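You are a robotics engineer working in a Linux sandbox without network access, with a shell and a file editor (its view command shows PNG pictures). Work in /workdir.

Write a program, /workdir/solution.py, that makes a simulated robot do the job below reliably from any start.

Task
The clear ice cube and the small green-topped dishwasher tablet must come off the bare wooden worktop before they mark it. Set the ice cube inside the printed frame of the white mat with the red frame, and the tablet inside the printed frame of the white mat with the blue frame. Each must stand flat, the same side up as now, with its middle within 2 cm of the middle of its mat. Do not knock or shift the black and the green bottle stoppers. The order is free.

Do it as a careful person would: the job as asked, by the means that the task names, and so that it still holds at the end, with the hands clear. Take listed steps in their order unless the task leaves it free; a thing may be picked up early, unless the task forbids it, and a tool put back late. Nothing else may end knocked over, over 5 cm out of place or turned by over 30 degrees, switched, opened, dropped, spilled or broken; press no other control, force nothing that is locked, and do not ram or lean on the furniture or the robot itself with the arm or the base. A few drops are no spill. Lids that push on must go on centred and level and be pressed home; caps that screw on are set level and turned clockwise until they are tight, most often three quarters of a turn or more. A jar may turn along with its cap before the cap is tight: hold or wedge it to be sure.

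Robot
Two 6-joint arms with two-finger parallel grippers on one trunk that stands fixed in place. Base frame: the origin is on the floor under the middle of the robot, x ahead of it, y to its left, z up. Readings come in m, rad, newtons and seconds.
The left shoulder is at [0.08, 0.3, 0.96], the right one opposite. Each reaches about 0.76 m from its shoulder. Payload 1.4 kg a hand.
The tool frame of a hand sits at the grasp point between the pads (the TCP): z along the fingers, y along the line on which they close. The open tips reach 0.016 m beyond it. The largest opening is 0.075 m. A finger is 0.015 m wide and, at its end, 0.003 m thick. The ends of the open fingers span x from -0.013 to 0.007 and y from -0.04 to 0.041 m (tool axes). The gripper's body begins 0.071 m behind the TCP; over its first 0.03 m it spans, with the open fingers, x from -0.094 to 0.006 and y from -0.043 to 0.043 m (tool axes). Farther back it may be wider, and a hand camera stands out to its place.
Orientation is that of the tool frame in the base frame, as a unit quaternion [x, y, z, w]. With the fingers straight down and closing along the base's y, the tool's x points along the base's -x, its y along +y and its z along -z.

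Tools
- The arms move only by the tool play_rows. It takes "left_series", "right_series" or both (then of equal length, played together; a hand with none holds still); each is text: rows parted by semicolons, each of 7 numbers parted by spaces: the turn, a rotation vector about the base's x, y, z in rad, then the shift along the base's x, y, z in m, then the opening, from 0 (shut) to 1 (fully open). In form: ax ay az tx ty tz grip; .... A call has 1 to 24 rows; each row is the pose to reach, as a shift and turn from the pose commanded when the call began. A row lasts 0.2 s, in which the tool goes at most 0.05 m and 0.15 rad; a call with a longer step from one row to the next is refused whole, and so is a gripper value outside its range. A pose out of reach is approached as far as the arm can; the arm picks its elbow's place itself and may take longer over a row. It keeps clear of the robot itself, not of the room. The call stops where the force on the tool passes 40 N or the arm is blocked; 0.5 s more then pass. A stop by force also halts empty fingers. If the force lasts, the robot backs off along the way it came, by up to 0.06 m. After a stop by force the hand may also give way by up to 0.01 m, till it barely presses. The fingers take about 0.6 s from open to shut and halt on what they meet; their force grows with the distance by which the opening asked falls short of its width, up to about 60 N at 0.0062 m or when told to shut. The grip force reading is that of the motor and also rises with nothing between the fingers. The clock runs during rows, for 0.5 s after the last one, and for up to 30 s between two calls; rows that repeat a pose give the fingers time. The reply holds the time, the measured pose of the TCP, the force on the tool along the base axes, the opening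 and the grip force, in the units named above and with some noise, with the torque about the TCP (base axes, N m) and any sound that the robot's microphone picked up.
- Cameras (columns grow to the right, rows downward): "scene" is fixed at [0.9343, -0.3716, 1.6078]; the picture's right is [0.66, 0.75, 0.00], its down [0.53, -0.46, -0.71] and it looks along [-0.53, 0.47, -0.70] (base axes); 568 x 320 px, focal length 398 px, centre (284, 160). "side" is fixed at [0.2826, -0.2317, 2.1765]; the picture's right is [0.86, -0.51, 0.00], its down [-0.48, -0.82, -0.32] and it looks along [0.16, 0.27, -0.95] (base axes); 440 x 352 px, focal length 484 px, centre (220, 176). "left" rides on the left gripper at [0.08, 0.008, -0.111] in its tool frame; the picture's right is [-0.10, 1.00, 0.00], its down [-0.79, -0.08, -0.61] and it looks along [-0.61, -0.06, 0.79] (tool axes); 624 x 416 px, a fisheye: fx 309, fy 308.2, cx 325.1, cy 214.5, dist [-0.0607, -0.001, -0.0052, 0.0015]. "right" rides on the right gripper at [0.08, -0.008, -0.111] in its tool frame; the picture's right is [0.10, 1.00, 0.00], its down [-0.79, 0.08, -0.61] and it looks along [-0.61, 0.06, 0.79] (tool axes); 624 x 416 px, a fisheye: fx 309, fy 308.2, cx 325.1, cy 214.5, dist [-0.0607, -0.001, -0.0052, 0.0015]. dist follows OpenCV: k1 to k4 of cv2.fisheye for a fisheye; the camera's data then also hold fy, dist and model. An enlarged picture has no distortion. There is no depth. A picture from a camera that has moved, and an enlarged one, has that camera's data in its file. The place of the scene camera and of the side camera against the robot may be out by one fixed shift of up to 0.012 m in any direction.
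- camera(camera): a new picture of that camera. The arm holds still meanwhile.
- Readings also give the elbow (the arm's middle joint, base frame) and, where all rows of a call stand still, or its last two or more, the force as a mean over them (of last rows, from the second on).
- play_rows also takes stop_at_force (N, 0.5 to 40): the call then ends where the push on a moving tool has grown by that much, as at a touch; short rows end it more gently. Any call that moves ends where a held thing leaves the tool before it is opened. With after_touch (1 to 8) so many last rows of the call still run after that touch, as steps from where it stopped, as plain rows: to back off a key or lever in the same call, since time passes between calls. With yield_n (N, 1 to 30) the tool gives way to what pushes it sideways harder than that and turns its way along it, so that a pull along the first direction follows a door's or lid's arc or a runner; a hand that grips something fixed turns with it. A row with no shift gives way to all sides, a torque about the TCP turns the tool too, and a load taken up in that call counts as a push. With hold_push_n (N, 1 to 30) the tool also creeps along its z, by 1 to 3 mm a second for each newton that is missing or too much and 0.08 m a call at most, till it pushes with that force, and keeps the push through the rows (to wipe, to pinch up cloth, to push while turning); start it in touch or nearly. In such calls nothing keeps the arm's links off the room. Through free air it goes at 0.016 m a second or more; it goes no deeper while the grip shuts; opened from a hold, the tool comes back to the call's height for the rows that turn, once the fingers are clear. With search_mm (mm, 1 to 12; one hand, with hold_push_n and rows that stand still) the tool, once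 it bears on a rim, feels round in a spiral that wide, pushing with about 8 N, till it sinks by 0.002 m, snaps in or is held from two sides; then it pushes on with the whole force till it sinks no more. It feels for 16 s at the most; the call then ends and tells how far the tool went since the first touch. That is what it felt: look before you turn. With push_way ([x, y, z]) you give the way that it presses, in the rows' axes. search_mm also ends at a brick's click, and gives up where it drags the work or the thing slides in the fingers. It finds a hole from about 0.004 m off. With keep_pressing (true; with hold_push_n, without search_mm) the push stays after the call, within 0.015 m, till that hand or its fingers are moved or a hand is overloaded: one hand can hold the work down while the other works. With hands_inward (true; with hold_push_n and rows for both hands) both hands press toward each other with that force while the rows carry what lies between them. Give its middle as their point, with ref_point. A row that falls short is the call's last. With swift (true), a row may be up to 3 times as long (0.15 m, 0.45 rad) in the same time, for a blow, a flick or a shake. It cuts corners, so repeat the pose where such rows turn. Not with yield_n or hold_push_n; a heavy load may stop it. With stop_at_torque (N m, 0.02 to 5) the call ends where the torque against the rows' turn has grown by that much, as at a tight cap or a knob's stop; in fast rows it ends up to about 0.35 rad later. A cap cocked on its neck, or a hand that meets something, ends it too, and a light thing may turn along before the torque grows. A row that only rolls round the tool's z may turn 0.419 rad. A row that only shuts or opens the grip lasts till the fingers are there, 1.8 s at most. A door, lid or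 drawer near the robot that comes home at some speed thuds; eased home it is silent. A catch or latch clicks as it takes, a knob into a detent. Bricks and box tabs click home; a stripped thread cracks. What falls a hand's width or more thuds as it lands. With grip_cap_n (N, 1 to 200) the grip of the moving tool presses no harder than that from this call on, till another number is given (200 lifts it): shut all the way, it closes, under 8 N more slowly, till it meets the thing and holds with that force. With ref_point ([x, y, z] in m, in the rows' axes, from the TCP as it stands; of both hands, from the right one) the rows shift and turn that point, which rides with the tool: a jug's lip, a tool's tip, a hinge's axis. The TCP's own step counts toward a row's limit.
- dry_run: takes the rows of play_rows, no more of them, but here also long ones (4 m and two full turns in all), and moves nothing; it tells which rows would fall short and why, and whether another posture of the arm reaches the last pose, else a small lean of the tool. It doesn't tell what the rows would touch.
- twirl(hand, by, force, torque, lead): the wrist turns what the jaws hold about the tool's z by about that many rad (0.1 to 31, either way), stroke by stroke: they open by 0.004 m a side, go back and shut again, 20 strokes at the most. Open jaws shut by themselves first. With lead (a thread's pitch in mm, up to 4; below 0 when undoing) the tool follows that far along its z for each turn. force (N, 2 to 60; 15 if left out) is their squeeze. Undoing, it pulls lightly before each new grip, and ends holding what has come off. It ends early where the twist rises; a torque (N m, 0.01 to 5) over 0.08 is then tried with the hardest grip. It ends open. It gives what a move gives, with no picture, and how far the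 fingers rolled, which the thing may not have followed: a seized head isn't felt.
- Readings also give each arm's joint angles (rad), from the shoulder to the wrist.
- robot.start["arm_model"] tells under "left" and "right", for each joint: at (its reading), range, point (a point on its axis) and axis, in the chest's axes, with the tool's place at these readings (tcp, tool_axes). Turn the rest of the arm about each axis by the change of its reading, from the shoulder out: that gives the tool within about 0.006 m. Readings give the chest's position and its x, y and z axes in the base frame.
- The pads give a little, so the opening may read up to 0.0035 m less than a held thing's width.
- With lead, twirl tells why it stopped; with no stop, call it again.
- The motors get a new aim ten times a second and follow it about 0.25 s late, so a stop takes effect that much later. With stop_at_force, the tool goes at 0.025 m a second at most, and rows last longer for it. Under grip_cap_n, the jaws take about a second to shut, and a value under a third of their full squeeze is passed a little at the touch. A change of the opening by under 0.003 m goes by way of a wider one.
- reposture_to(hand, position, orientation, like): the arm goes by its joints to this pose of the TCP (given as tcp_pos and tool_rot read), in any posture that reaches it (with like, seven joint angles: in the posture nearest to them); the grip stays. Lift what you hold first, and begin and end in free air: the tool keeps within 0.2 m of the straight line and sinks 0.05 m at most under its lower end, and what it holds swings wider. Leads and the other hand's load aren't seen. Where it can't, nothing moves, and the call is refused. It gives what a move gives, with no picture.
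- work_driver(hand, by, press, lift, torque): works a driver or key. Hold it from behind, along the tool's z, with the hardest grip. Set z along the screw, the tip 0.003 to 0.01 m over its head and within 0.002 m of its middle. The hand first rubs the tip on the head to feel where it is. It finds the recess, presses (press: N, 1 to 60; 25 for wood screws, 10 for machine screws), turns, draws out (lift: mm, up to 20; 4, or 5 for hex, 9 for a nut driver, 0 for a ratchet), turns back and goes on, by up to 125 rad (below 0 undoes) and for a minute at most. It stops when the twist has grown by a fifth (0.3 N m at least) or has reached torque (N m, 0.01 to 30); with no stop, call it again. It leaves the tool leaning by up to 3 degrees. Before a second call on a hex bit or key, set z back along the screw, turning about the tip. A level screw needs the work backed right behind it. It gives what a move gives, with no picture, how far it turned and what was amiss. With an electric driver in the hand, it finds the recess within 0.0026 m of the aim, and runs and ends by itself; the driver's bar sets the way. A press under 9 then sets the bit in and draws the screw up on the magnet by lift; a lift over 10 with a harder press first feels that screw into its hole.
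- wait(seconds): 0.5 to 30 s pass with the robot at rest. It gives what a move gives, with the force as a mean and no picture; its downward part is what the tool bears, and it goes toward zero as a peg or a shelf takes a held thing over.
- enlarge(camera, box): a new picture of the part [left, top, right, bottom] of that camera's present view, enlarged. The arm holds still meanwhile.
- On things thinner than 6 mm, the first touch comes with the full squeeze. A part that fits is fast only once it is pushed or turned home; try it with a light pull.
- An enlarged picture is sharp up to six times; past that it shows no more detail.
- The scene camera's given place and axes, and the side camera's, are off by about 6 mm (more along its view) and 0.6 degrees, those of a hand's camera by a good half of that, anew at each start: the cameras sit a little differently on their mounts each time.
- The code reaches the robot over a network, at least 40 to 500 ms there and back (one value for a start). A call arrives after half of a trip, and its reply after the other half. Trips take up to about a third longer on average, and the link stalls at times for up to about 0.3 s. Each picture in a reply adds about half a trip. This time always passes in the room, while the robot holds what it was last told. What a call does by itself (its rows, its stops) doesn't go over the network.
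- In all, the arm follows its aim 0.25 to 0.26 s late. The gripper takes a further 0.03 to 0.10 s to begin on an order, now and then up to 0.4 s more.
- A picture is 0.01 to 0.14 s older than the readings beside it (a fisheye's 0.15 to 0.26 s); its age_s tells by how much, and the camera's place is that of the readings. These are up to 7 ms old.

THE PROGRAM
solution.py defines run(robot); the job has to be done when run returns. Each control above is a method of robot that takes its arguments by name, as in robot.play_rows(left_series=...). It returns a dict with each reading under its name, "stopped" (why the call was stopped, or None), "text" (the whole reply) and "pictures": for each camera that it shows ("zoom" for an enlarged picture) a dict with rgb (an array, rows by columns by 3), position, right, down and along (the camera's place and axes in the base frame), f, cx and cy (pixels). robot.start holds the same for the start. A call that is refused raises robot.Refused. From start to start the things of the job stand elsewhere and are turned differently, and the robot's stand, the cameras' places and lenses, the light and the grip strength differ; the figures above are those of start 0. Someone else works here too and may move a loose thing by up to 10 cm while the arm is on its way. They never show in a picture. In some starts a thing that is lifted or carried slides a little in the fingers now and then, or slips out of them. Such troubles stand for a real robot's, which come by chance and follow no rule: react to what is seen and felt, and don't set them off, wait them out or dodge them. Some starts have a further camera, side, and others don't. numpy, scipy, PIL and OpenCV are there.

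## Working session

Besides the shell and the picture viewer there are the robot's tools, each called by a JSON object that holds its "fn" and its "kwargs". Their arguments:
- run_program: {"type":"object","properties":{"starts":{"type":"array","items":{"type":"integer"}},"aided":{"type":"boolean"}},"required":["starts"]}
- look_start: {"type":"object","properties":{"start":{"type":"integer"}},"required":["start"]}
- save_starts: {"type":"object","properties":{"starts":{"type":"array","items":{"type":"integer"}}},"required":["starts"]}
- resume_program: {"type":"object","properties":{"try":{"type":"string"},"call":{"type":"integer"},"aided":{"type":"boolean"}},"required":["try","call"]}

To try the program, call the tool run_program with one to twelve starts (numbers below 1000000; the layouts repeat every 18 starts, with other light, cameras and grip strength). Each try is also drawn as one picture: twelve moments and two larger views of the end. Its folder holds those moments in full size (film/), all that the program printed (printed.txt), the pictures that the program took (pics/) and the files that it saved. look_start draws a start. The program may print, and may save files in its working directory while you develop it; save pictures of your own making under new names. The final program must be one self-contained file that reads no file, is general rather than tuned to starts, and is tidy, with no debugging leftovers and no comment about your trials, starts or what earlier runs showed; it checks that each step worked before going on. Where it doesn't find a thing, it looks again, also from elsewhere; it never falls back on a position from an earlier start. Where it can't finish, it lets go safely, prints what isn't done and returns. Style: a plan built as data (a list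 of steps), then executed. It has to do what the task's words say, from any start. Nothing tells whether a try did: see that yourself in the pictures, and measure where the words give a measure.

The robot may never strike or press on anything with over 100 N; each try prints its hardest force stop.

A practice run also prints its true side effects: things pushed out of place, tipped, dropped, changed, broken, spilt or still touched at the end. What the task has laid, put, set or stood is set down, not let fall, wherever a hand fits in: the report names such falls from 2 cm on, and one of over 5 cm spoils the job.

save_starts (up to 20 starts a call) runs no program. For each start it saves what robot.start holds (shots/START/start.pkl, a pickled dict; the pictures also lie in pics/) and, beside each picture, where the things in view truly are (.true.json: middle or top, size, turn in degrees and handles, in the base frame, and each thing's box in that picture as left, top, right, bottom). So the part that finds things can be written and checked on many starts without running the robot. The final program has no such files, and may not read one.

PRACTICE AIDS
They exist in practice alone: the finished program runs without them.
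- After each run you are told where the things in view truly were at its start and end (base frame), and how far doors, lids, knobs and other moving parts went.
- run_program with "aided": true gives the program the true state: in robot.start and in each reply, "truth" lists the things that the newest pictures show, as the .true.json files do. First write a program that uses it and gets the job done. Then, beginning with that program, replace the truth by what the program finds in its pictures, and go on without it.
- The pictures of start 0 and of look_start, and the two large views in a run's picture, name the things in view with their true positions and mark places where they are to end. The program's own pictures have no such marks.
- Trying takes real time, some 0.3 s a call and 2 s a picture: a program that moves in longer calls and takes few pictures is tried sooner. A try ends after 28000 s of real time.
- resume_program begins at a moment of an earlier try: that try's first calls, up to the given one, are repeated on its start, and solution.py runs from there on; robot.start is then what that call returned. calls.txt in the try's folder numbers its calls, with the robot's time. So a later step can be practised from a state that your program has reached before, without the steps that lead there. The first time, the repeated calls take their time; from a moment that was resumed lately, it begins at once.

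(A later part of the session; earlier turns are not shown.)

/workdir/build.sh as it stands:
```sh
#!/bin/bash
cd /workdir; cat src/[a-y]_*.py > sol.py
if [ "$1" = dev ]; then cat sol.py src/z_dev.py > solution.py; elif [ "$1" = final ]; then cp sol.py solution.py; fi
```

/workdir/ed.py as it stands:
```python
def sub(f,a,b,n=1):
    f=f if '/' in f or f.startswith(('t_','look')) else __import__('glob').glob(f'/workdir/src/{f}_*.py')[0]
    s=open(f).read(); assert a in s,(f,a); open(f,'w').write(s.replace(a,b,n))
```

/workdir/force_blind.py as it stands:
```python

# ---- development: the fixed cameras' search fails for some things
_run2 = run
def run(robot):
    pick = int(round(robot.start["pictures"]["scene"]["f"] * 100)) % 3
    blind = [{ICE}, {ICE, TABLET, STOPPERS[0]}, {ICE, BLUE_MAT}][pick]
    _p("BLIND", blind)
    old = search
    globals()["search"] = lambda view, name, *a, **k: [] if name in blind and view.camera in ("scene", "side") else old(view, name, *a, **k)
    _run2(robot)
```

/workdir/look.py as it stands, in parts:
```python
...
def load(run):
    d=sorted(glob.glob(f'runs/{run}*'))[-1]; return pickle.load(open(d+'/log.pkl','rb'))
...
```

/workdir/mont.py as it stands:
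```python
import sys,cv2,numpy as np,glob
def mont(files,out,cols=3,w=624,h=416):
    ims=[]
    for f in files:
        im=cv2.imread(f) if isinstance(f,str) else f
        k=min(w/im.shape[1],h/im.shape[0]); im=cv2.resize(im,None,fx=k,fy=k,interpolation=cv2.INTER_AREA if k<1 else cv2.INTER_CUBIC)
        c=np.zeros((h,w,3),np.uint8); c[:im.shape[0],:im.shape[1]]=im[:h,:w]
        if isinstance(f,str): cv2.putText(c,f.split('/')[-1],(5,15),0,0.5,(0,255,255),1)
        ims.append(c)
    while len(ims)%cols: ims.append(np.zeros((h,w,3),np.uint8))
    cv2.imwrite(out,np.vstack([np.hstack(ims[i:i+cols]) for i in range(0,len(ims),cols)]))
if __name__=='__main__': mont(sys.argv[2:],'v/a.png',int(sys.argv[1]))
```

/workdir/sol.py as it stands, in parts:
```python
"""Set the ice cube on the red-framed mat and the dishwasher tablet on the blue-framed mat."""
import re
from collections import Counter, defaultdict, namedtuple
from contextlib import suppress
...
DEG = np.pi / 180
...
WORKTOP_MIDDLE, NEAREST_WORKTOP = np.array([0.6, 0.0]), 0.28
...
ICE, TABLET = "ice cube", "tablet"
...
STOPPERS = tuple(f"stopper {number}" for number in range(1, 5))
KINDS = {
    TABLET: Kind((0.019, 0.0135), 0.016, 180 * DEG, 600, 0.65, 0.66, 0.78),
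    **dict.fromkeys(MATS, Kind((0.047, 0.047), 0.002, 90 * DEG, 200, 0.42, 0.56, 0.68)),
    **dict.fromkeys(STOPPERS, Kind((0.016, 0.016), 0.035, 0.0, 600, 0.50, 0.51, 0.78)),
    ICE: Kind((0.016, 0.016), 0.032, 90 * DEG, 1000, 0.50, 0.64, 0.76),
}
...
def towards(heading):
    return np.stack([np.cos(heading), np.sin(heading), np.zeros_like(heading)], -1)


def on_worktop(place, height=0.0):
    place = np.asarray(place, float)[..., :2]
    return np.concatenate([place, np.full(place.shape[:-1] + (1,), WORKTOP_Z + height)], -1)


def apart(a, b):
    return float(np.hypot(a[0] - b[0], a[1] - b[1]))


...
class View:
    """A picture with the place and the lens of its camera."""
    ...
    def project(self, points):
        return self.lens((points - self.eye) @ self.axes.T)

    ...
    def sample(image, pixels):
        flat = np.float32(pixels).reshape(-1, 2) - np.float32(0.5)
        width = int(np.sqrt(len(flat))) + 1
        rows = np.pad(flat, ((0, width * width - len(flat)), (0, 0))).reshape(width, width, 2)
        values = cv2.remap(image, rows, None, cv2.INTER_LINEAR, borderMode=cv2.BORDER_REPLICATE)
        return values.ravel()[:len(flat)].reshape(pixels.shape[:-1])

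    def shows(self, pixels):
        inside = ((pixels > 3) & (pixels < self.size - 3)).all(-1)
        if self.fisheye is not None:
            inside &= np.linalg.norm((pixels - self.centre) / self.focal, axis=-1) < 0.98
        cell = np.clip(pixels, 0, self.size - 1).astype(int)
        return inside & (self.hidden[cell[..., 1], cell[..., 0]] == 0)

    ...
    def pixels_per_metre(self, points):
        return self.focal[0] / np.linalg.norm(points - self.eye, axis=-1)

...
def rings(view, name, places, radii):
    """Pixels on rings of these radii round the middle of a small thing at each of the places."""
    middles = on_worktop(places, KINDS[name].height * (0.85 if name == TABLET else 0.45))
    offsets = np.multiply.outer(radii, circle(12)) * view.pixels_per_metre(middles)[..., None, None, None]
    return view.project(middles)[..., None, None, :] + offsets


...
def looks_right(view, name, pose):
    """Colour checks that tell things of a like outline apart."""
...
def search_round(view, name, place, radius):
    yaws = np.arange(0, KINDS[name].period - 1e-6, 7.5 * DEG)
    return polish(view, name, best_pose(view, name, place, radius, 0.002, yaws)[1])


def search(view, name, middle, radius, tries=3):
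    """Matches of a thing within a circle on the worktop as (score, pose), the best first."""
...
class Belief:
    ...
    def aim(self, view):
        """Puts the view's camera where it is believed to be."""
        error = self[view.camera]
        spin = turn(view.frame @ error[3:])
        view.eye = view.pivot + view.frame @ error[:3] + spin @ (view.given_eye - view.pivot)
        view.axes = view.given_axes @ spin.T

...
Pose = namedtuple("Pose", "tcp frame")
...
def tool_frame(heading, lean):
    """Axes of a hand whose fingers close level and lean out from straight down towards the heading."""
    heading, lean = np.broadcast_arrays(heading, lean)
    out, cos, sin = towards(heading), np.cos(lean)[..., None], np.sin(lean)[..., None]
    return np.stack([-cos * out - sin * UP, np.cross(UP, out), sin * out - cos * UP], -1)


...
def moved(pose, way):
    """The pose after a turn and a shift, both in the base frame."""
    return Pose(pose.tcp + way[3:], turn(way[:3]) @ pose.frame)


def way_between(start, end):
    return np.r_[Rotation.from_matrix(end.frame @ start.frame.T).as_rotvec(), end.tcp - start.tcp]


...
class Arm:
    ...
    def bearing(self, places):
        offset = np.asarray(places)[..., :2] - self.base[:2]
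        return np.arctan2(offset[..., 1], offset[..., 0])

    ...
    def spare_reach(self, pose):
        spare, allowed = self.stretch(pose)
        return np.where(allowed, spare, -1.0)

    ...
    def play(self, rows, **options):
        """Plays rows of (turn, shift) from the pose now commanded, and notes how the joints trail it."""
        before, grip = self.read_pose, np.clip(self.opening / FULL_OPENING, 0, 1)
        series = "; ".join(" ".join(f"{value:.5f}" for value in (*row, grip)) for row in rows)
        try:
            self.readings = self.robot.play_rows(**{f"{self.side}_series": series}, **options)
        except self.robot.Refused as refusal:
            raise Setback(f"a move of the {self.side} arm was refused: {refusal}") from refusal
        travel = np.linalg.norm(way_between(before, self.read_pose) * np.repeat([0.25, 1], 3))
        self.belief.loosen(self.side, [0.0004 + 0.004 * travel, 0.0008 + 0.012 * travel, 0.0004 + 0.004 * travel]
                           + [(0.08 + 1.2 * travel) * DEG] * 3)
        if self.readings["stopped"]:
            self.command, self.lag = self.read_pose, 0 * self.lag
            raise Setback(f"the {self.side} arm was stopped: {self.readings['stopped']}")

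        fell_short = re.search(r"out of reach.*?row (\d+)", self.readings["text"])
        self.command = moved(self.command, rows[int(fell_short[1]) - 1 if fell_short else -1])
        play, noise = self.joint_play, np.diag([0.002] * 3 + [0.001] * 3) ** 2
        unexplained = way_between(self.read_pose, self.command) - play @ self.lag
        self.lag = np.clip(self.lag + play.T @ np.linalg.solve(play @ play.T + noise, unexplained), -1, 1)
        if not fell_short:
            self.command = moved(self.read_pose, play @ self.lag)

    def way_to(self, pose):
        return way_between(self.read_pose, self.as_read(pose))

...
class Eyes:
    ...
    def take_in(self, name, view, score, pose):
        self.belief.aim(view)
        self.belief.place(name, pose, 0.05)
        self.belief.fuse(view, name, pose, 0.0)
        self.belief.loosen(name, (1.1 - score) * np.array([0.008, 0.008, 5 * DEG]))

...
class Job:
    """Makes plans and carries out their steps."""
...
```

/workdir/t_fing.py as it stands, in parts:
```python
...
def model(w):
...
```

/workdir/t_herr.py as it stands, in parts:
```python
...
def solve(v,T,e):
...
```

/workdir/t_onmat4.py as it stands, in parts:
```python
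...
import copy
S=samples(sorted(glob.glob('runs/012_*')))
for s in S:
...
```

```bash
cd /workdir && cat > t_surv.py <<'E'
import pickle,sys
from sol import *
import sol
L=pickle.load(open(f'/workdir/runs/{sys.argv[1]}/log.pkl','rb'))
print([(l[0]+1,l[1],l[2],l[4].round(3)) for l in L['looks'][:7]])
print([(t['name'],t['centre']) for t in L['start']['truth']])
for i,(n,k,r) in enumerate(L['calls'][:int(sys.argv[2])]):
    if n=='play_rows': break
    v=View(list(r['pictures'].values())[0],k['camera'])
    for name in sys.argv[3:]:
        print(i+1,n,k,name,'ppm %.0f'%v.pixels_per_metre(on_worktop([.6,0])),[(round(float(s),2),p.round(3)) for s,p in search(v,name,WORKTOP_MIDDLE,0.55)])
E
python3 t_surv.py 021_start9 2 "blue-framed mat"; python3 t_surv.py 021_start9 15 tablet | tail -15;  python3 t_surv.py 017_start9 5 tablet "blue-framed mat"; python3 look.py 021_start9 -1 -3 -4 -5
```

```text
[(1, 'scene', 'red-framed mat', array([0.655, 0.157, 1.253])), (1, 'scene', 'blue-framed mat', array([ 0.619, -0.255,  1.509])), (5, 'scene', 'stopper 1', array([ 0.733, -0.236, -0.062])), (15, 'scene', 'stopper 2', array([ 0.67 , -0.057, -0.035])), (49, 'left', 'stopper 2', array([ 0.678, -0.06 , -0.026])), (52, 'left', 'ice cube', array([0.62 , 0.052, 0.158])), (95, 'left', 'red-framed mat', array([0.661, 0.157, 1.248]))]
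[('ice cube', [0.614, 0.056, 0.926]), ('beer mat', [0.654, 0.163, 0.911]), ('dishwasher tablet', [0.575, -0.16, 0.918]), ('beer mat', [0.608, -0.235, 0.911]), ('bottle stopper', [0.668, -0.051, 0.927]), ('bottle stopper', [0.731, -0.227, 0.927])]
1 camera {'camera': 'scene'} blue-framed mat ppm 345 [(0.73, array([ 0.618, -0.257,  1.51 ]))]
2 camera {'camera': 'scene'} blue-framed mat ppm 345 [(0.73, array([ 0.618, -0.257,  1.51 ]))]
1 camera {'camera': 'scene'} tablet ppm 345 [(0.76, array([ 0.583, -0.179,  1.501])), (0.46, array([ 0.647, -0.217,  1.571])), (0.41, array([ 0.581, -0.276,  2.854]))]
2 camera {'camera': 'scene'} tablet ppm 345 [(0.76, array([ 0.583, -0.179,  1.501])), (0.46, array([ 0.647, -0.217,  1.571])), (0.42, array([ 0.581, -0.276,  2.854]))]
3 enlarge {'camera': 'scene', 'box': [196, 107, 315, 174]} tablet ppm 1647 [(0.82, array([ 0.584, -0.181,  1.501])), (0.47, array([ 0.645, -0.221,  1.536]))]
4 enlarge {'camera': 'scene', 'box': [173, 153, 310, 230]} tablet ppm 1431 []
5 enlarge {'camera': 'scene', 'box': [203, 70, 305, 127]} tablet ppm 1922 [(0.48, array([ 0.645, -0.219,  1.632]))]
6 enlarge {'camera': 'scene', 'box': [285, 98, 399, 162]} tablet ppm 1719 [(0.37, array([ 0.579, -0.268,  1.99 ]))]
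7 enlarge {'camera': 'scene', 'box': [108, 105, 218, 167]} tablet ppm 1781 []
8 enlarge {'camera': 'scene', 'box': [263, 142, 395, 217]} tablet ppm 1472 []
9 enlarge {'camera': 'scene', 'box': [274, 61, 371, 115]} tablet ppm 2021 [(0.53, array([ 0.588, -0.268,  3.115]))]
10 enlarge {'camera': 'scene', 'box': [87, 147, 212, 218]} tablet ppm 1555 []
11 enlarge {'camera': 'scene', 'box': [126, 68, 221, 122]} tablet ppm 2045 []
12 enlarge {'camera': 'scene', 'box': [169, 204, 322, 291]} tablet ppm 1269 []
13 enlarge {'camera': 'scene', 'box': [198, 45, 292, 98]} tablet ppm 2083 []
14 enlarge {'camera': 'scene', 'box': [63, 193, 200, 270]} tablet ppm 1431 []
15 enlarge {'camera': 'scene', 'box': [256, 193, 406, 277]} tablet ppm 1307 []
[(1, 'scene', 'red-framed mat', array([0.655, 0.157, 1.253])), (1, 'scene', 'blue-framed mat', array([ 0.608, -0.24 , -0.06 ])), (3, 'scene', 'tablet', array([ 0.576, -0.164,  1.519])), (3, 'scene', 'stopper 1', array([ 0.669, -0.053, -0.039])), (3, 'scene', 'ice cube', array([0.615, 0.054, 0.199])), (5, 'scene', 'stopper 2', array([ 0.732, -0.229, -0.063])), (9, 'left', 'tablet', array([ 0.581, -0.168,  1.518]))]
[('ice cube', [0.614, 0.056, 0.926]), ('beer mat', [0.654, 0.163, 0.911]), ('dishwasher tablet', [0.575, -0.16, 0.918]), ('beer mat', [0.608, -0.235, 0.911]), ('bottle stopper', [0.668, -0.051, 0.927]), ('bottle stopper', [0.731, -0.227, 0.927])]
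1 camera {'camera': 'scene'} tablet ppm 345 [(0.76, array([ 0.583, -0.179,  1.501])), (0.46, array([ 0.647, -0.217,  1.571])), (0.41, array([ 0.581, -0.276,  2.854]))]
1 camera {'camera': 'scene'} blue-framed mat ppm 345 [(0.73, array([ 0.618, -0.257,  1.51 ]))]
2 camera {'camera': 'scene'} tablet ppm 345 [(0.76, array([ 0.583, -0.179,  1.501])), (0.46, array([ 0.647, -0.217,  1.571])), (0.42, array([ 0.581, -0.276,  2.854]))]
2 camera {'camera': 'scene'} blue-framed mat ppm 345 [(0.73, array([ 0.618, -0.257,  1.51 ]))]
3 enlarge {'camera': 'scene', 'box': [196, 109, 316, 177]} tablet ppm 1624 [(0.47, array([ 0.645, -0.22 ,  1.597]))]
3 enlarge {'camera': 'scene', 'box': [196, 109, 316, 177]} blue-framed mat ppm 1624 [(0.65, array([ 0.618, -0.256,  1.51 ])), (0.34, array([ 0.619, -0.232,  1.51 ])), (0.27, array([ 0.615, -0.296, -0.035])), (0.27, array([ 0.617, -0.178,  1.51 ]))]
4 enlarge {'camera': 'scene', 'box': [187, 152, 325, 230]} tablet ppm 1416 []
4 enlarge {'camera': 'scene', 'box': [187, 152, 325, 230]} blue-framed mat ppm 1416 []
5 enlarge {'camera': 'scene', 'box': [203, 71, 305, 128]} tablet ppm 1922 [(0.47, array([ 0.645, -0.219,  1.632]))]
5 enlarge {'camera': 'scene', 'box': [203, 71, 305, 128]} blue-framed mat ppm 1922 [(0.66, array([ 0.618, -0.256,  1.51 ])), (0.38, array([ 0.619, -0.232,  1.51 ]))]
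```

```bash
cd /workdir && cat > t_why.py <<'E'
import pickle,sys
from sol import *
from mont import mont
L=pickle.load(open(f'/workdir/runs/{sys.argv[1]}/log.pkl','rb'))
name={'t':TABLET,'i':ICE}[sys.argv[2]]; ims=[]
p=[np.array(t['centre']) for t in L['start']['truth'] if t['name'].split()[-1]==name.split()[-1]][0]
for i,(n,k,r) in enumerate(L['calls']):
    if n=='play_rows': break
    v=View(list(r['pictures'].values())[0],k['camera'])
    px=v.project(p)
    if not v.shows(px): continue
    s,pose=search_round(v,name,p,0.03)
    pixels=rings(v,name,pose,[0.004,0.008,0.029,0.034])
    col=np.stack([v.sample(c,pixels) for c in (v.light,v.green,v.blue)],-1)
    wood=np.median(col[2:].reshape(-1,3),0)
    plain=np.mean((np.abs(col[2:]-wood)<[0.45,0.06,0.09]).all(-1))
    print(i+1,k['camera'],'ppm %.0f'%v.pixels_per_metre(p),'score %.2f'%s,(pose[:2]-p[:2]).round(3),looks_right(v,name,pose),'plain %.2f'%plain,'wood',np.exp(wood[0]).round(),wood[1:].round(3),'in',(np.median(col[:2],(0,1))-wood).round(3),[(round(float(a),2),b.round(3)) for a,b in search(v,name,p,0.05)])
    h=int(0.07*v.pixels_per_metre(p)); x,y=v.project(on_worktop(pose)).astype(int)
    ims.append(cv2.resize(np.uint8(v.rgb[max(y-h,0):y+h,max(x-h,0):x+h,::-1]),(300,300)))
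mont(ims,'v/a.png',4,300,300)
E
python3 t_why.py 021_start9 t
```

```text
1 scene ppm 317 score 0.77 [ 0.008 -0.019] True plain 0.67 wood 103.0 [-0.152 -0.261] in [0.499 0.306 0.224] [(0.77, array([ 0.583, -0.179,  1.51 ]))]
2 scene ppm 317 score 0.77 [ 0.008 -0.019] True plain 0.67 wood 102.0 [-0.151 -0.261] in [0.504 0.305 0.223] [(0.77, array([ 0.583, -0.179,  1.51 ]))]
3 scene ppm 1514 score 0.82 [ 0.009 -0.021] True plain 0.62 wood 103.0 [-0.151 -0.262] in [0.493 0.31  0.227] [(0.82, array([ 0.584, -0.181,  1.501]))]
6 scene ppm 1580 score 0.83 [ 0.01  -0.022] False plain 0.58 wood 102.0 [-0.15  -0.259] in [0.501 0.308 0.223] []
```

View /workdir/v/a.png

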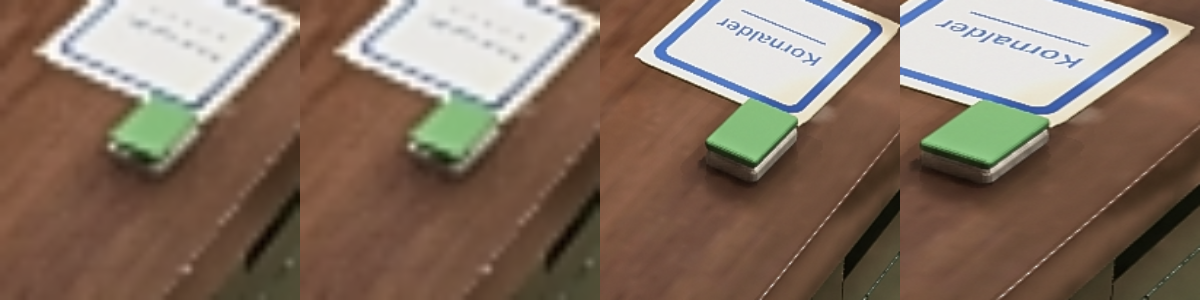

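```bash
cd /workdir && cat > t_reg.py <<'E'
"""search on all logged survey pictures: best true score and false matches per start"""
import pickle,sys,glob
from sol import *
seen=set(); part=int(sys.argv[1]); out={}
for d in sorted(glob.glob('runs/0[12][0-9]_*/log.pkl'),reverse=True):
    s=int(d.split('start')[1].split('/')[0])
    if s in seen or s%2!=part or d<'runs/012': continue
    L=pickle.load(open(d,'rb'))
    if not L['start'].get('truth'): continue
    seen.add(s); res=[]
    for i,(n,k,r) in enumerate(L['calls'][:26]):
        if n=='play_rows': break
        v=View(list(r['pictures'].values())[0],k['camera'])
        for name in (ICE,TABLET,STOPPERS[0]):
            if v.pixels_per_metre(on_worktop([.6,0]))<KINDS[name].resolution: continue
            T=[np.array(t['centre']) for t in L['start']['truth'] if t['name'].split()[-1]==name.replace(' 1','').split()[-1]]
            F=search(v,name,WORKTOP_MIDDLE,0.55)
            for j,t in enumerate(T):
                if v.shows(v.project(t+np.array([[.04,0,0],[-.04,0,0],[0,.04,0],[0,-.04,0]]))).all():
                    res.append((name,i,'T%d'%j,max([f[0] for f in F if apart(f[1],t)<0.035],default=0)))
            res+=[(name,i,'F',f[0],f[1].round(2)) for f in F if all(apart(f[1],t)>=0.035 for t in T) and f[0]>KINDS[name].likely]
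    out[s]=res
pickle.dump(out,open(sys.argv[2]+str(part)+'.pkl','wb'))
E
cat > t_reg2.py <<'E'
import pickle,sys
from sol import *
for tag in sys.argv[1:]:
    O={**pickle.load(open(tag+'0.pkl','rb')),**pickle.load(open(tag+'1.pkl','rb'))}
    print(tag,len(O))
    for name in (ICE,TABLET,STOPPERS[0]):
        t=np.array([r[3] for s in O for r in O[s] if r[0]==name and r[2]!='F'])
        print(' ',name,len(t),'zero %d  <likely %d  <sure %d'%((t==0).sum(),(t<KINDS[name].likely).sum(),(t<KINDS[name].sure).sum()),'zeros',sorted({s for s in O for r in O[s] if r[0]==name and r[2]!='F' and r[3]==0}))
        print('    false',[(s,r[1]+1,round(float(r[3]),2),r[4][:2].tolist()) for s in O for r in O[s] if r[0]==name and r[2]=='F'])
E
./build.sh dev; time (python3 t_reg.py 0 regA & python3 t_reg.py 1 regA; wait)
python3 - <<'E'
from ed import sub
sub('c','''    plain = np.mean((np.abs(around - wood) < [0.45, 0.06, 0.09]).all(-1))
''','''    beside_mats = around[around[:, 0] < wood[0] + 0.45]
    plain = np.mean((np.abs(beside_mats - wood) < [0.45, 0.06, 0.09]).all(-1))
''')
E
./build.sh dev; (python3 t_reg.py 0 regB & python3 t_reg.py 1 regB; wait); python3 t_reg2.py regA regB
```

```text
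regA 31
  ice cube 37 zero 1  <likely 1  <sure 3 zeros [2]
    false [(110, 5, 0.7, [0.47, 0.45]), (104, 22, 0.71, [0.46, -0.27]), (17, 25, 0.66, [0.44, 0.25])]
  tablet 41 zero 1  <likely 1  <sure 1 zeros [101]
    false [(100, 6, 0.66, [0.63, -0.06])]
  stopper 1 68 zero 2  <likely 2  <sure 23 zeros [104, 105]
    false [(17, 24, 0.66, [0.27, -0.35])]
regB 31
  ice cube 37 zero 1  <likely 1  <sure 3 zeros [2]
    false [(104, 22, 0.71, [0.46, -0.27]), (17, 25, 0.66, [0.44, 0.25]), (105, 15, 0.77, [0.43, 0.27]), (105, 21, 0.78, [0.43, 0.27]), (105, 22, 0.77, [0.46, 0.27])]
  tablet 41 zero 1  <likely 1  <sure 1 zeros [101]
    false [(100, 6, 0.66, [0.63, -0.06]), (2, 11, 0.68, [0.58, 0.33]), (103, 3, 0.67, [0.45, 0.08]), (101, 3, 0.75, [0.6, 0.25])]
  stopper 1 68 zero 1  <likely 1  <sure 22 zeros [105]
    false [(17, 24, 0.66, [0.27, -0.35])]
real	0m38.952s
user	1m6.401s
sys	0m1.105s
```

```bash
cd /workdir && python3 - <<'E'
from ed import sub
sub('c','''    beside_mats = around[around[:, 0] < wood[0] + 0.45]
    plain = np.mean((np.abs(beside_mats - wood) < [0.45, 0.06, 0.09]).all(-1))
''','''    plain = np.mean((np.abs(around - wood) < [0.45, 0.06, 0.09]).all(-1))
''')
sub('c','if plain < 0.6 or','if plain < (0.6 if name == ICE else 0.45) or')
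E
./build.sh dev; (python3 t_reg.py 0 regB & python3 t_reg.py 1 regB; wait); python3 t_reg2.py regB; python3 t_why.py 018_start101 t; cp v/a.png v/b.png; python3 t_why.py 017_start2 i; python3 -c "
import cv2,numpy as np
a,b=cv2.imread('v/b.png'),cv2.imread('v/a.png'); cv2.imwrite('v/a.png',np.vstack([a,b]))"
```

```text
regB 31
  ice cube 37 zero 1  <likely 1  <sure 3 zeros [2]
    false [(110, 5, 0.7, [0.47, 0.45]), (104, 22, 0.71, [0.46, -0.27]), (17, 25, 0.66, [0.44, 0.25])]
  tablet 41 zero 0  <likely 0  <sure 0 zeros []
    false [(100, 6, 0.66, [0.63, -0.06]), (2, 11, 0.68, [0.58, 0.33]), (103, 3, 0.67, [0.45, 0.08])]
  stopper 1 68 zero 0  <likely 0  <sure 21 zeros []
    false [(17, 24, 0.66, [0.27, -0.35])]
1 scene ppm 416 score 0.73 [-0.001  0.007] False plain 0.33 wood 89.0 [-0.093 -0.191] in [0.744 0.235 0.191] []
2 scene ppm 416 score 0.73 [-0.001  0.007] False plain 0.38 wood 89.0 [-0.095 -0.187] in [0.742 0.238 0.187] []
3 scene ppm 1496 score 0.85 [-0.001  0.006] True plain 0.54 wood 88.0 [-0.14  -0.242] in [0.713 0.294 0.245] [(0.85, array([0.546, 0.194, 0.297]))]
13 side ppm 486 score 0.73 [0.002 0.003] True plain 0.79 wood 97.0 [-0.093 -0.162] in [0.548 0.257 0.179] [(0.73, array([0.549, 0.191, 0.428]))]
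14 side ppm 1710 score 0.95 [0.001 0.002] True plain 0.79 wood 97.0 [-0.096 -0.163] in [0.543 0.259 0.18 ] [(0.95, array([0.548, 0.19 , 0.393]))]
1 scene ppm 287 score 0.55 [ 0.003 -0.006] True plain 0.92 wood 94.0 [-0.142 -0.262] in [0.106 0.033 0.067] []
2 scene ppm 287 score 0.56 [ 0.003 -0.006] True plain 0.92 wood 93.0 [-0.142 -0.259] in [0.108 0.039 0.059] []
3 scene ppm 1458 score 0.95 [-0.005 -0.013] False plain 0.96 wood 91.0 [-0.144 -0.262] in [0.106 0.047 0.085] []
4 scene ppm 1672 score 0.94 [-0.005 -0.012] False plain 0.92 wood 91.0 [-0.144 -0.263] in [0.115 0.048 0.082] [(0.64, array([0.522, 0.231, 0.   ]))]
7 scene ppm 1613 score 0.96 [-0.005 -0.013] False plain 0.92 wood 91.0 [-0.144 -0.265] in [0.122 0.049 0.086] []
```

View /workdir/v/a.png

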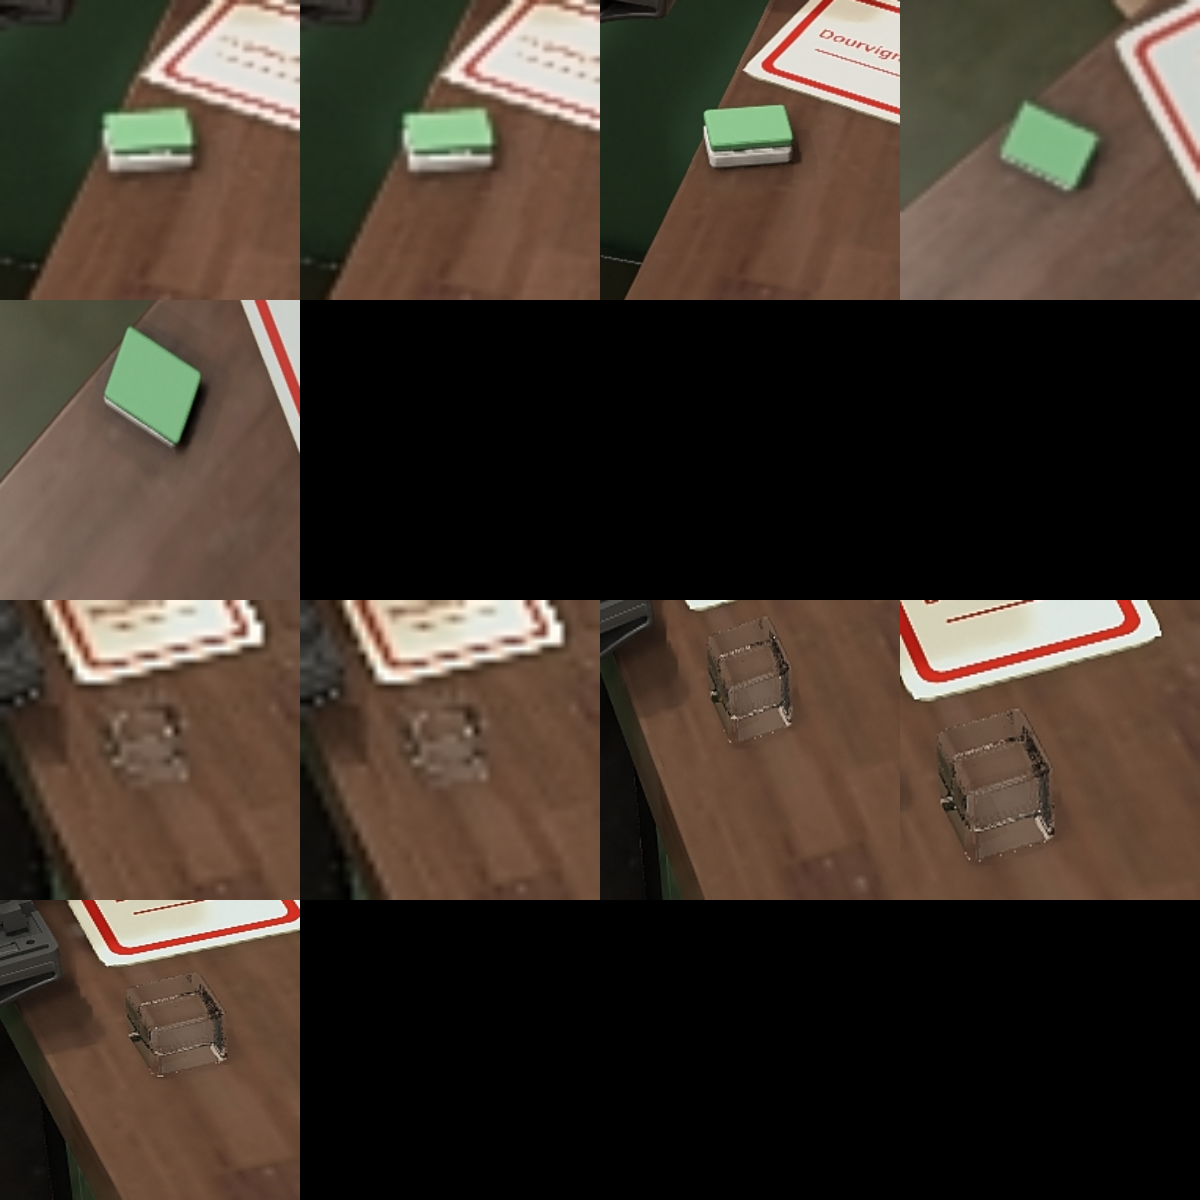

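```bash
cd /workdir && python3 - <<'E'
from ed import sub
sub('c','''    clear = np.mean((np.abs(colours[:2] - wood) < [0.45, 0.06, 0.09]).all(-1))''','''    clear = np.mean((np.abs(colours[:2] - wood - [0, 0.015, 0.03]) < [0.45, 0.07, 0.11]).all(-1))''')
sub('d','''    def slopes(self''','''    def aimed_anew(self, view, name, pose):
        """A view aimed as is believed now, and the pose at which it then shows what it showed at this pose."""
        middle, view = on_worktop(pose, KINDS[name].height / 2), copy(view)
        ray = view.axes @ (middle - view.eye)
        self.aim(view)
        ray = ray @ view.axes
        return view, np.array([*(view.eye + ray * (middle[2] - view.eye[2]) / ray[2])[:2], pose[2]])

    def slopes(self''')
sub('f','''    def take_in(self, name, view, score, pose):
        self.belief.aim(view)
''','''    def take_in(self, name, view, score, pose):
''')
sub('f','''key=lambda entry: -entry[0]):
                if score''','''key=lambda entry: -entry[0]):
                view, pose = self.belief.aimed_anew(view, name, pose)
                if score''')
sub('f','''[(*entry, view) for entry in search''','''[(*entry, copy(view)) for entry in search''')
E
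./build.sh dev; (python3 t_reg.py 0 regB & python3 t_reg.py 1 regB; wait); python3 t_reg2.py regB
cat > solution.py <<'E'
def run(robot):
    def play(*rows):
        r = robot.play_rows(left_series="; ".join(" ".join(map(str, x)) + " 1" for x in rows))
        print(r["left_tcp_pos"], [l for l in r["text"].split("\n") if "reach" in l])
    play(*[(0, 0, 0, 0, 0, 0.03 * k) for k in (1, 2, 3, 3, 3)])
    play(*[(0, -0.1 * k, 0, 0.025 * k, 0, 0.004 * k) for k in range(1, 9)], *[(0, -0.8, 0, 0.2, 0, 0.032)] * 3)
    for far in (0.045, 0.02):
        for _ in range(5 if far > 0.03 else 2):
            play(*[(0, 0, 0, far, 0, 0)] * 3)
        play(*[(0, 0, 0, 0, 0, 0)] * 3)
        play(*[(0, 0, 0, -0.03, 0, 0)] * 4)
        play(*[(0, 0, 0, -0.03, 0, 0)] * 4)
        play(*[(0, 0, 0, 0.04, 0, 0)] * 4)
E
```

```text
regB 31
  ice cube 37 zero 0  <likely 0  <sure 2 zeros []
    false [(110, 5, 0.7, [0.47, 0.45]), (104, 22, 0.71, [0.46, -0.27]), (17, 25, 0.66, [0.44, 0.25]), (107, 15, 0.68, [0.45, 0.02]), (107, 19, 0.66, [0.45, 0.02])]
  tablet 41 zero 0  <likely 0  <sure 0 zeros []
    false [(100, 6, 0.66, [0.63, -0.06]), (2, 11, 0.68, [0.58, 0.33]), (103, 3, 0.67, [0.45, 0.08])]
  stopper 1 68 zero 0  <likely 0  <sure 21 zeros []
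    false [(17, 24, 0.66, [0.27, -0.35])]
```

{"fn": "run_program", "kwargs": {"starts": [0], "aided": true}}

```text
start 0: the program ran to its end; ended at 24 s after 17 calls; force stops 0; side effects: none; picture: runs/022_start0/film.png
truly, at the start (base frame, m): ice cube middle [0.557, -0.002, 0.926], turned -4.0 degrees; beer mat middle [0.543, 0.287, 0.911], turned 108.0 degrees; dishwasher tablet middle [0.582, 0.11, 0.918], turned -177.0 degrees; beer mat middle [0.594, -0.117, 0.911], turned -91.0 degrees; bottle stopper middle [0.65, 0.099, 0.927], turned -69.0 degrees; bottle stopper middle [0.612, 0.014, 0.927], turned 109.0 degrees; top left service counter drawer middle [0.722, 0.089, 0.779], slid to -0.0 (shut 0.0, open 0.475)
truly, at the end (base frame, m): ice cube middle [0.557, -0.002, 0.926], turned -4.0 degrees; beer mat middle [0.543, 0.287, 0.911], turned 108.0 degrees; dishwasher tablet middle [0.582, 0.11, 0.918], turned -177.0 degrees; beer mat middle [0.594, -0.117, 0.911], turned -91.0 degrees; bottle stopper middle [0.65, 0.099, 0.927], turned -69.0 degrees; bottle stopper middle [0.612, 0.014, 0.927], turned 109.0 degrees; spray bottle middle [0.92, 0.2, 1.045], turned -90.0 degrees; spray bottle trigger middle [0.92, 0.237, 1.135], turned to -0.0 degrees (shut 0.0, open 20.0); top left service counter drawer middle [0.722, 0.089, 0.779], slid to -0.0 (shut 0.0, open 0.475); paper bag middle [0.72, 0.68, 1.025]; second left service counter drawer middle [0.722, 0.089, 0.635], slid to 0.0 (shut 0.0, open 0.475)
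truly, parts that move: top left service counter drawer slides from 0 (shut) to 475 (open) mm: -0 at the start, -0 to -0 on the way, -0 at the end; spray bottle trigger turns from 0 (shut) to 20 (open) degrees: -0 at the start, -0 to -0 on the way, -0 at the end; second left service counter drawer slides from 0 (shut) to 475 (open) mm: 0 at the start, 0 to 0 on the way, 0 at the end
[0.396, 0.2973, 0.9715] []
[0.598, 0.2961, 1.0157] []
[0.6423, 0.2964, 1.0133] []
[0.6783, 0.2966, 1.0183] ['left hand out of reach, approached as far as the arm can: row 1 (row 1: the arm is stretched; short by 0.012 m and 0.0 rad)']
[0.6763, 0.2965, 1.0166] ['left hand out of reach, approached as far as the arm can: row 1 (row 1: the arm is stretched; short by 0.044 m and 0.0 rad)']
[0.6773, 0.2962, 1.0124] ['left hand out of reach, approached as far as the arm can: row 1 (row 1: the arm is stretched; short by 0.045 m and 0.0 rad)']
[0.6773, 0.2964, 1.0125] ['left hand out of reach, approached as far as the arm can: row 1 (row 1: the arm is stretched; short by 0.044 m and 0.0 rad)']
[0.6773, 0.2964, 1.0125] []
[0.6476, 0.2971, 1.0044] []
[0.6174, 0.297, 1.0023] []
[0.6571, 0.297, 1.0135] []
[0.6763, 0.2967, 1.0053] []
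[0.6764, 0.2968, 1.0062] ['left hand out of reach, approached as far as the arm can: row 1 (row 1: the arm is stretched; short by 0.02 m and 0.0 rad)']
[0.6764, 0.2969, 1.0064] []
[0.6471, 0.2969, 1.0022] []
[0.6173, 0.2976, 1.0019] []
[0.6558, 0.2977, 1.0152] []
```

```bash
cd /workdir && python3 - <<'E'
from ed import sub
s=open('src/e_arm.py').read()
a=s.index('        fell_short = re.search'); b=s.index('    def way_to(')
s=s[:a]+'''        play, noise = self.joint_play, np.diag([0.002] * 3 + [0.001] * 3) ** 2
        if "out of reach" not in self.readings["text"]:
            unexplained = way_between(self.read_pose, moved(self.command, rows[-1])) - play @ self.lag
            self.lag = np.clip(self.lag + play.T @ np.linalg.solve(play @ play.T + noise, unexplained), -1, 1)
        self.command = moved(self.read_pose, play @ self.lag)

'''+s[b:]
open('src/e_arm.py','w').write(s)
sub('a','import re\n','')
E
./build.sh dev; grep -n "re\.\(search\|find\)" sol.py; python3 - <<'E'
from sol import *
import pickle
class R: pass
r=R(); r.start=pickle.load(open('/workdir/shots/0/start.pkl','rb')); j=Job(r); arm=j.arms['left']
for h in (0.09,0.11,0.13,0.15,0.17):
    print(h,[(reach,min([l for l in range(0,60) if arm.spare_reach(Pose(on_worktop(arm.base+reach*towards(0.0),h),tool_frame(0.0,l*DEG)))>0.003],default=None)) for reach in (0.25,0.27,0.32,0.37,0.42,0.47,0.52,0.57,0.62)])
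print(arm.model['range'])
for d,p in((6,[.418,.1525,1.0499]),):
    L=pickle.load(open('/workdir/runs/021_start6/log.pkl','rb'))
    for i in (12,23,45,7,8):
        if L['calls'][i][0]!='play_rows': continue
        arm.readings=L['calls'][i][2]; tcp,frame=arm.read_pose
        upper,fore,hand=arm.links; wrist,f=tcp+frame@arm.wrist,frame[:,2]; out=towards(arm.bearing(wrist)); pitch=np.arctan2(f@out,-f[2])
        far=(wrist-arm.base)@out-arm.shoulder[0]-hand*np.sin(pitch); high=wrist[2]+hand*np.cos(pitch)-arm.shoulder[1]; span=np.hypot(far,high)
        bend=np.arccos((span**2+fore**2-upper**2)/(2*span*fore)); print(np.arctan2(high,far)-bend+np.pi/2-pitch,arm.readings['left_joint angles'][4])
E
```

```text
0.09 [(0.25, 0), (0.27, 0), (0.32, 0), (0.37, 4), (0.42, 10), (0.47, 17), (0.52, 27), (0.57, 37), (0.62, 47)]
0.11 [(0.25, 1), (0.27, 1), (0.32, 4), (0.37, 8), (0.42, 13), (0.47, 20), (0.52, 29), (0.57, 39), (0.62, 49)]
0.13 [(0.25, 6), (0.27, 6), (0.32, 8), (0.37, 11), (0.42, 16), (0.47, 23), (0.52, 32), (0.57, 42), (0.62, 52)]
0.15 [(0.25, 11), (0.27, 11), (0.32, 12), (0.37, 15), (0.42, 20), (0.47, 26), (0.52, 35), (0.57, 45), (0.62, 54)]
0.17 [(0.25, 15), (0.27, 15), (0.32, 16), (0.37, 19), (0.42, 23), (0.47, 29), (0.52, 38), (0.57, 47), (0.62, 57)]
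[[-2.58309, 3.01942], [-1.53589, 2.05949], [0.0, 0.0], [0.03491, 3.05433], [-1.53589, 1.53589], [0.03491, 3.10669], [-2.05949, 2.05949]]
1.761762598055198 1.524
1.7691491470558334 1.531
1.7673606479266988 1.525
```

```bash
cd /workdir && python3 - <<'E'
from ed import sub
sub('h','''# Reaches and outward headings from which a hand looks over the worktop, clear of what stands at its ends.
LOOK_OUTS = [(0.42, -30 * DEG), (0.27, 10 * DEG)]''','''# Reaches, outward headings and leans with which a hand looks over the worktop, clear of what stands at its ends.
LOOK_OUTS = [(0.42, -30 * DEG, 24 * DEG), (0.27, 10 * DEG, 15 * DEG)]''')
sub('h','for arm, (reach, outward) in product','for arm, (reach, outward, lean) in product')
sub('h','towards(heading), 0.15), tool_frame(heading, 15 * DEG)))','towards(heading), 0.14), tool_frame(heading, lean)))')
E
./build.sh dev; cat force_blind.py >> solution.py
```

```text
(no output)
```

{"fn": "run_program", "kwargs": {"starts": [3,9,2,12,15,17], "aided": true}}

```text
start 3: the program ran to its end; ended at 251 s after 368 calls; force stops 0; side effects: none; picture: runs/023_start3/film.png
truly, at the start (base frame, m): ice cube middle [0.619, 0.181, 0.926], turned 76.0 degrees; beer mat middle [0.836, 0.244, 0.911], turned 73.0 degrees; dishwasher tablet middle [0.621, 0.127, 0.918], turned 14.0 degrees; beer mat middle [0.647, -0.082, 0.911], turned -94.0 degrees; bottle stopper middle [0.802, 0.027, 0.927], turned 28.0 degrees; bottle stopper middle [0.955, -0.073, 0.927], turned -96.0 degrees
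truly, at the end (base frame, m): ice cube middle [0.619, 0.181, 0.926], turned 76.0 degrees; beer mat middle [0.836, 0.244, 0.911], turned 73.0 degrees; dishwasher tablet middle [0.646, -0.084, 0.92], turned -69.0 degrees; beer mat middle [0.647, -0.082, 0.911], turned -94.0 degrees; bottle stopper middle [0.802, 0.027, 0.927], turned 28.0 degrees; bottle stopper middle [0.955, -0.073, 0.927], turned -96.0 degrees
truly, parts that move: top left service counter drawer slides from 0 (shut) to 475 (open) mm: -0 at the start, -0 to -0 on the way, -0 at the end; second left service counter drawer slides from 0 (shut) to 475 (open) mm: 0 at the start, 0 to 0 on the way, 0 at the end
Not done: the ice cube is not on the red-framed mat.
The tablet stands on the blue-framed mat.

start 9: the program ran to its end; ended at 353 s after 277 calls; force stops 0; side effects: none; picture: runs/023_start9/film.png
truly, at the start (base frame, m): ice cube middle [0.614, 0.056, 0.926], turned 101.0 degrees; beer mat middle [0.654, 0.163, 0.911], turned -108.0 degrees; dishwasher tablet middle [0.575, -0.16, 0.918], turned -93.0 degrees; beer mat middle [0.608, -0.235, 0.911], turned -4.0 degrees; bottle stopper middle [0.668, -0.051, 0.927], turned 1.0 degrees; bottle stopper middle [0.731, -0.227, 0.927], turned -118.0 degrees
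truly, at the end (base frame, m): ice cube middle [0.614, 0.056, 0.926], turned 101.0 degrees; beer mat middle [0.654, 0.163, 0.911], turned -108.0 degrees; dishwasher tablet middle [0.608, -0.235, 0.92], turned -84.0 degrees; beer mat middle [0.608, -0.235, 0.911], turned -4.0 degrees; bottle stopper middle [0.668, -0.051, 0.927], turned 1.0 degrees; bottle stopper middle [0.731, -0.227, 0.927], turned -118.0 degrees
truly, parts that move: top left service counter drawer slides from 0 (shut) to 475 (open) mm: -0 at the start, -0 to -0 on the way, -0 at the end; second left service counter drawer slides from 0 (shut) to 475 (open) mm: 0 at the start, 0 to 0 on the way, 0 at the end
Setback: the tablet is not where it was.
Not done: the ice cube is not on the red-framed mat.
The tablet stands on the blue-framed mat.

start 2: the program ran to its end; ended at 141 s after 212 calls; force stops 0; side effects: none; picture: runs/023_start2/film.png
truly, at the start (base frame, m): ice cube middle [0.524, 0.23, 0.926], turned -179.0 degrees; beer mat middle [0.562, 0.34, 0.911], turned -1.0 degrees; dishwasher tablet middle [0.603, 0.029, 0.918], turned -83.0 degrees; beer mat middle [0.658, -0.166, 0.911], turned -41.0 degrees; bottle stopper middle [0.725, 0.308, 0.927], turned 42.0 degrees; bottle stopper middle [0.636, 0.088, 0.927], turned 107.0 degrees; top left service counter drawer middle [0.722, 0.139, 0.779], slid to -0.0 (shut 0.0, open 0.475); second left service counter drawer middle [0.722, 0.139, 0.635], slid to 0.0 (shut 0.0, open 0.475)
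truly, at the end (base frame, m): ice cube middle [0.524, 0.23, 0.926], turned -179.0 degrees; beer mat middle [0.562, 0.34, 0.911], turned -1.0 degrees; dishwasher tablet middle [0.658, -0.166, 0.92], turned -77.0 degrees; beer mat middle [0.658, -0.166, 0.911], turned -41.0 degrees; bottle stopper middle [0.725, 0.308, 0.927], turned 42.0 degrees; bottle stopper middle [0.636, 0.088, 0.927], turned 107.0 degrees
truly, parts that move: top left service counter drawer slides from 0 (shut) to 475 (open) mm: -0 at the start, -0 to -0 on the way, -0 at the end; second left service counter drawer slides from 0 (shut) to 475 (open) mm: 0 at the start, 0 to 0 on the way, 0 at the end
Not done: the ice cube is not on the red-framed mat.
The tablet stands on the blue-framed mat.

start 12: the program ran to its end; ended at 174 s after 341 calls; force stops 0; side effects: none; picture: runs/023_start12/film.png
truly, at the start (base frame, m): ice cube middle [0.59, -0.063, 0.926], turned 154.0 degrees; beer mat middle [0.667, 0.242, 0.911], turned 156.0 degrees; dishwasher tablet middle [0.628, -0.137, 0.918], turned -152.0 degrees; beer mat middle [0.656, -0.233, 0.913], turned 84.0 degrees; bottle stopper middle [0.869, 0.051, 0.927], turned 73.0 degrees; bottle stopper middle [0.882, -0.224, 0.927], turned -80.0 degrees
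truly, at the end (base frame, m): ice cube middle [0.59, -0.063, 0.926], turned 154.0 degrees; beer mat middle [0.667, 0.242, 0.911], turned 156.0 degrees; dishwasher tablet middle [0.654, -0.234, 0.922], turned -173.0 degrees; beer mat middle [0.657, -0.233, 0.913], turned 84.0 degrees; bottle stopper middle [0.869, 0.051, 0.927], turned 73.0 degrees; bottle stopper middle [0.882, -0.224, 0.927], turned -80.0 degrees
truly, parts that move: top left service counter drawer slides from 0 (shut) to 475 (open) mm: -0 at the start, -0 to -0 on the way, -0 at the end; second left service counter drawer slides from 0 (shut) to 475 (open) mm: 0 at the start, 0 to 0 on the way, 0 at the end
Not done: the ice cube is not on the red-framed mat.
The tablet stands on the blue-framed mat.

start 15: the program ran to its end; ended at 294 s after 405 calls; force stops 0; side effects: none; picture: runs/023_start15/film.png
truly, at the start (base frame, m): ice cube middle [0.598, 0.064, 0.926], turned -82.0 degrees; beer mat middle [0.615, 0.151, 0.911], turned -141.0 degrees; dishwasher tablet middle [0.554, -0.096, 0.918], turned 12.0 degrees; beer mat middle [0.666, -0.119, 0.911], turned 64.0 degrees; bottle stopper middle [0.682, -0.024, 0.927], turned 96.0 degrees; bottle stopper middle [0.766, -0.305, 0.927], turned -11.0 degrees
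truly, at the end (base frame, m): ice cube middle [0.598, 0.064, 0.926], turned -82.0 degrees; beer mat middle [0.615, 0.151, 0.911], turned -141.0 degrees; dishwasher tablet middle [0.667, -0.12, 0.92], turned 17.0 degrees; beer mat middle [0.666, -0.119, 0.911], turned 64.0 degrees; bottle stopper middle [0.682, -0.024, 0.927], turned 96.0 degrees; bottle stopper middle [0.766, -0.305, 0.927], turned -11.0 degrees
truly, parts that move: top left service counter drawer slides from 0 (shut) to 475 (open) mm: -0 at the start, -0 to -0 on the way, -0 at the end; second left service counter drawer slides from 0 (shut) to 475 (open) mm: 0 at the start, 0 to 0 on the way, 0 at the end
Setback: the tablet is not where it was.
Not done: the ice cube is not on the red-framed mat.
The tablet stands on the blue-framed mat.

start 17: the program ran to its end; ended at 316 s after 310 calls; force stops 0; side effects: none; picture: runs/023_start17/film.png
truly, at the start (base frame, m): ice cube middle [0.657, -0.093, 0.926], turned -74.0 degrees; beer mat middle [0.532, 0.139, 0.911], turned 159.0 degrees; dishwasher tablet middle [0.502, -0.091, 0.918], turned 142.0 degrees; beer mat middle [0.556, -0.216, 0.911], turned -126.0 degrees; bottle stopper middle [0.692, 0.143, 0.927], turned -14.0 degrees; bottle stopper middle [0.702, -0.269, 0.927], turned -133.0 degrees; top left service counter drawer middle [0.722, 0.039, 0.779], slid to -0.0 (shut 0.0, open 0.475)
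truly, at the end (base frame, m): ice cube middle [0.53, 0.141, 0.928], turned -46.0 degrees; beer mat middle [0.532, 0.139, 0.911], turned 159.0 degrees; dishwasher tablet middle [0.557, -0.217, 0.92], turned 99.0 degrees; beer mat middle [0.556, -0.216, 0.911], turned -126.0 degrees; bottle stopper middle [0.692, 0.143, 0.927], turned -14.0 degrees; bottle stopper middle [0.702, -0.269, 0.927], turned -133.0 degrees
truly, parts that move: top left service counter drawer slides from 0 (shut) to 475 (open) mm: -0 at the start, -0 to -0 on the way, -0 at the end; second left service counter drawer slides from 0 (shut) to 475 (open) mm: 0 at the start, 0 to 0 on the way, 0 at the end; spray bottle trigger turns from 0 (shut) to 20 (open) degrees: -0 at the start, -0 to -0 on the way, -0 at the end
Setback: the hand's camera doesn't show the ice cube.
The ice cube stands on the red-framed mat.
The tablet stands on the blue-framed mat.
```

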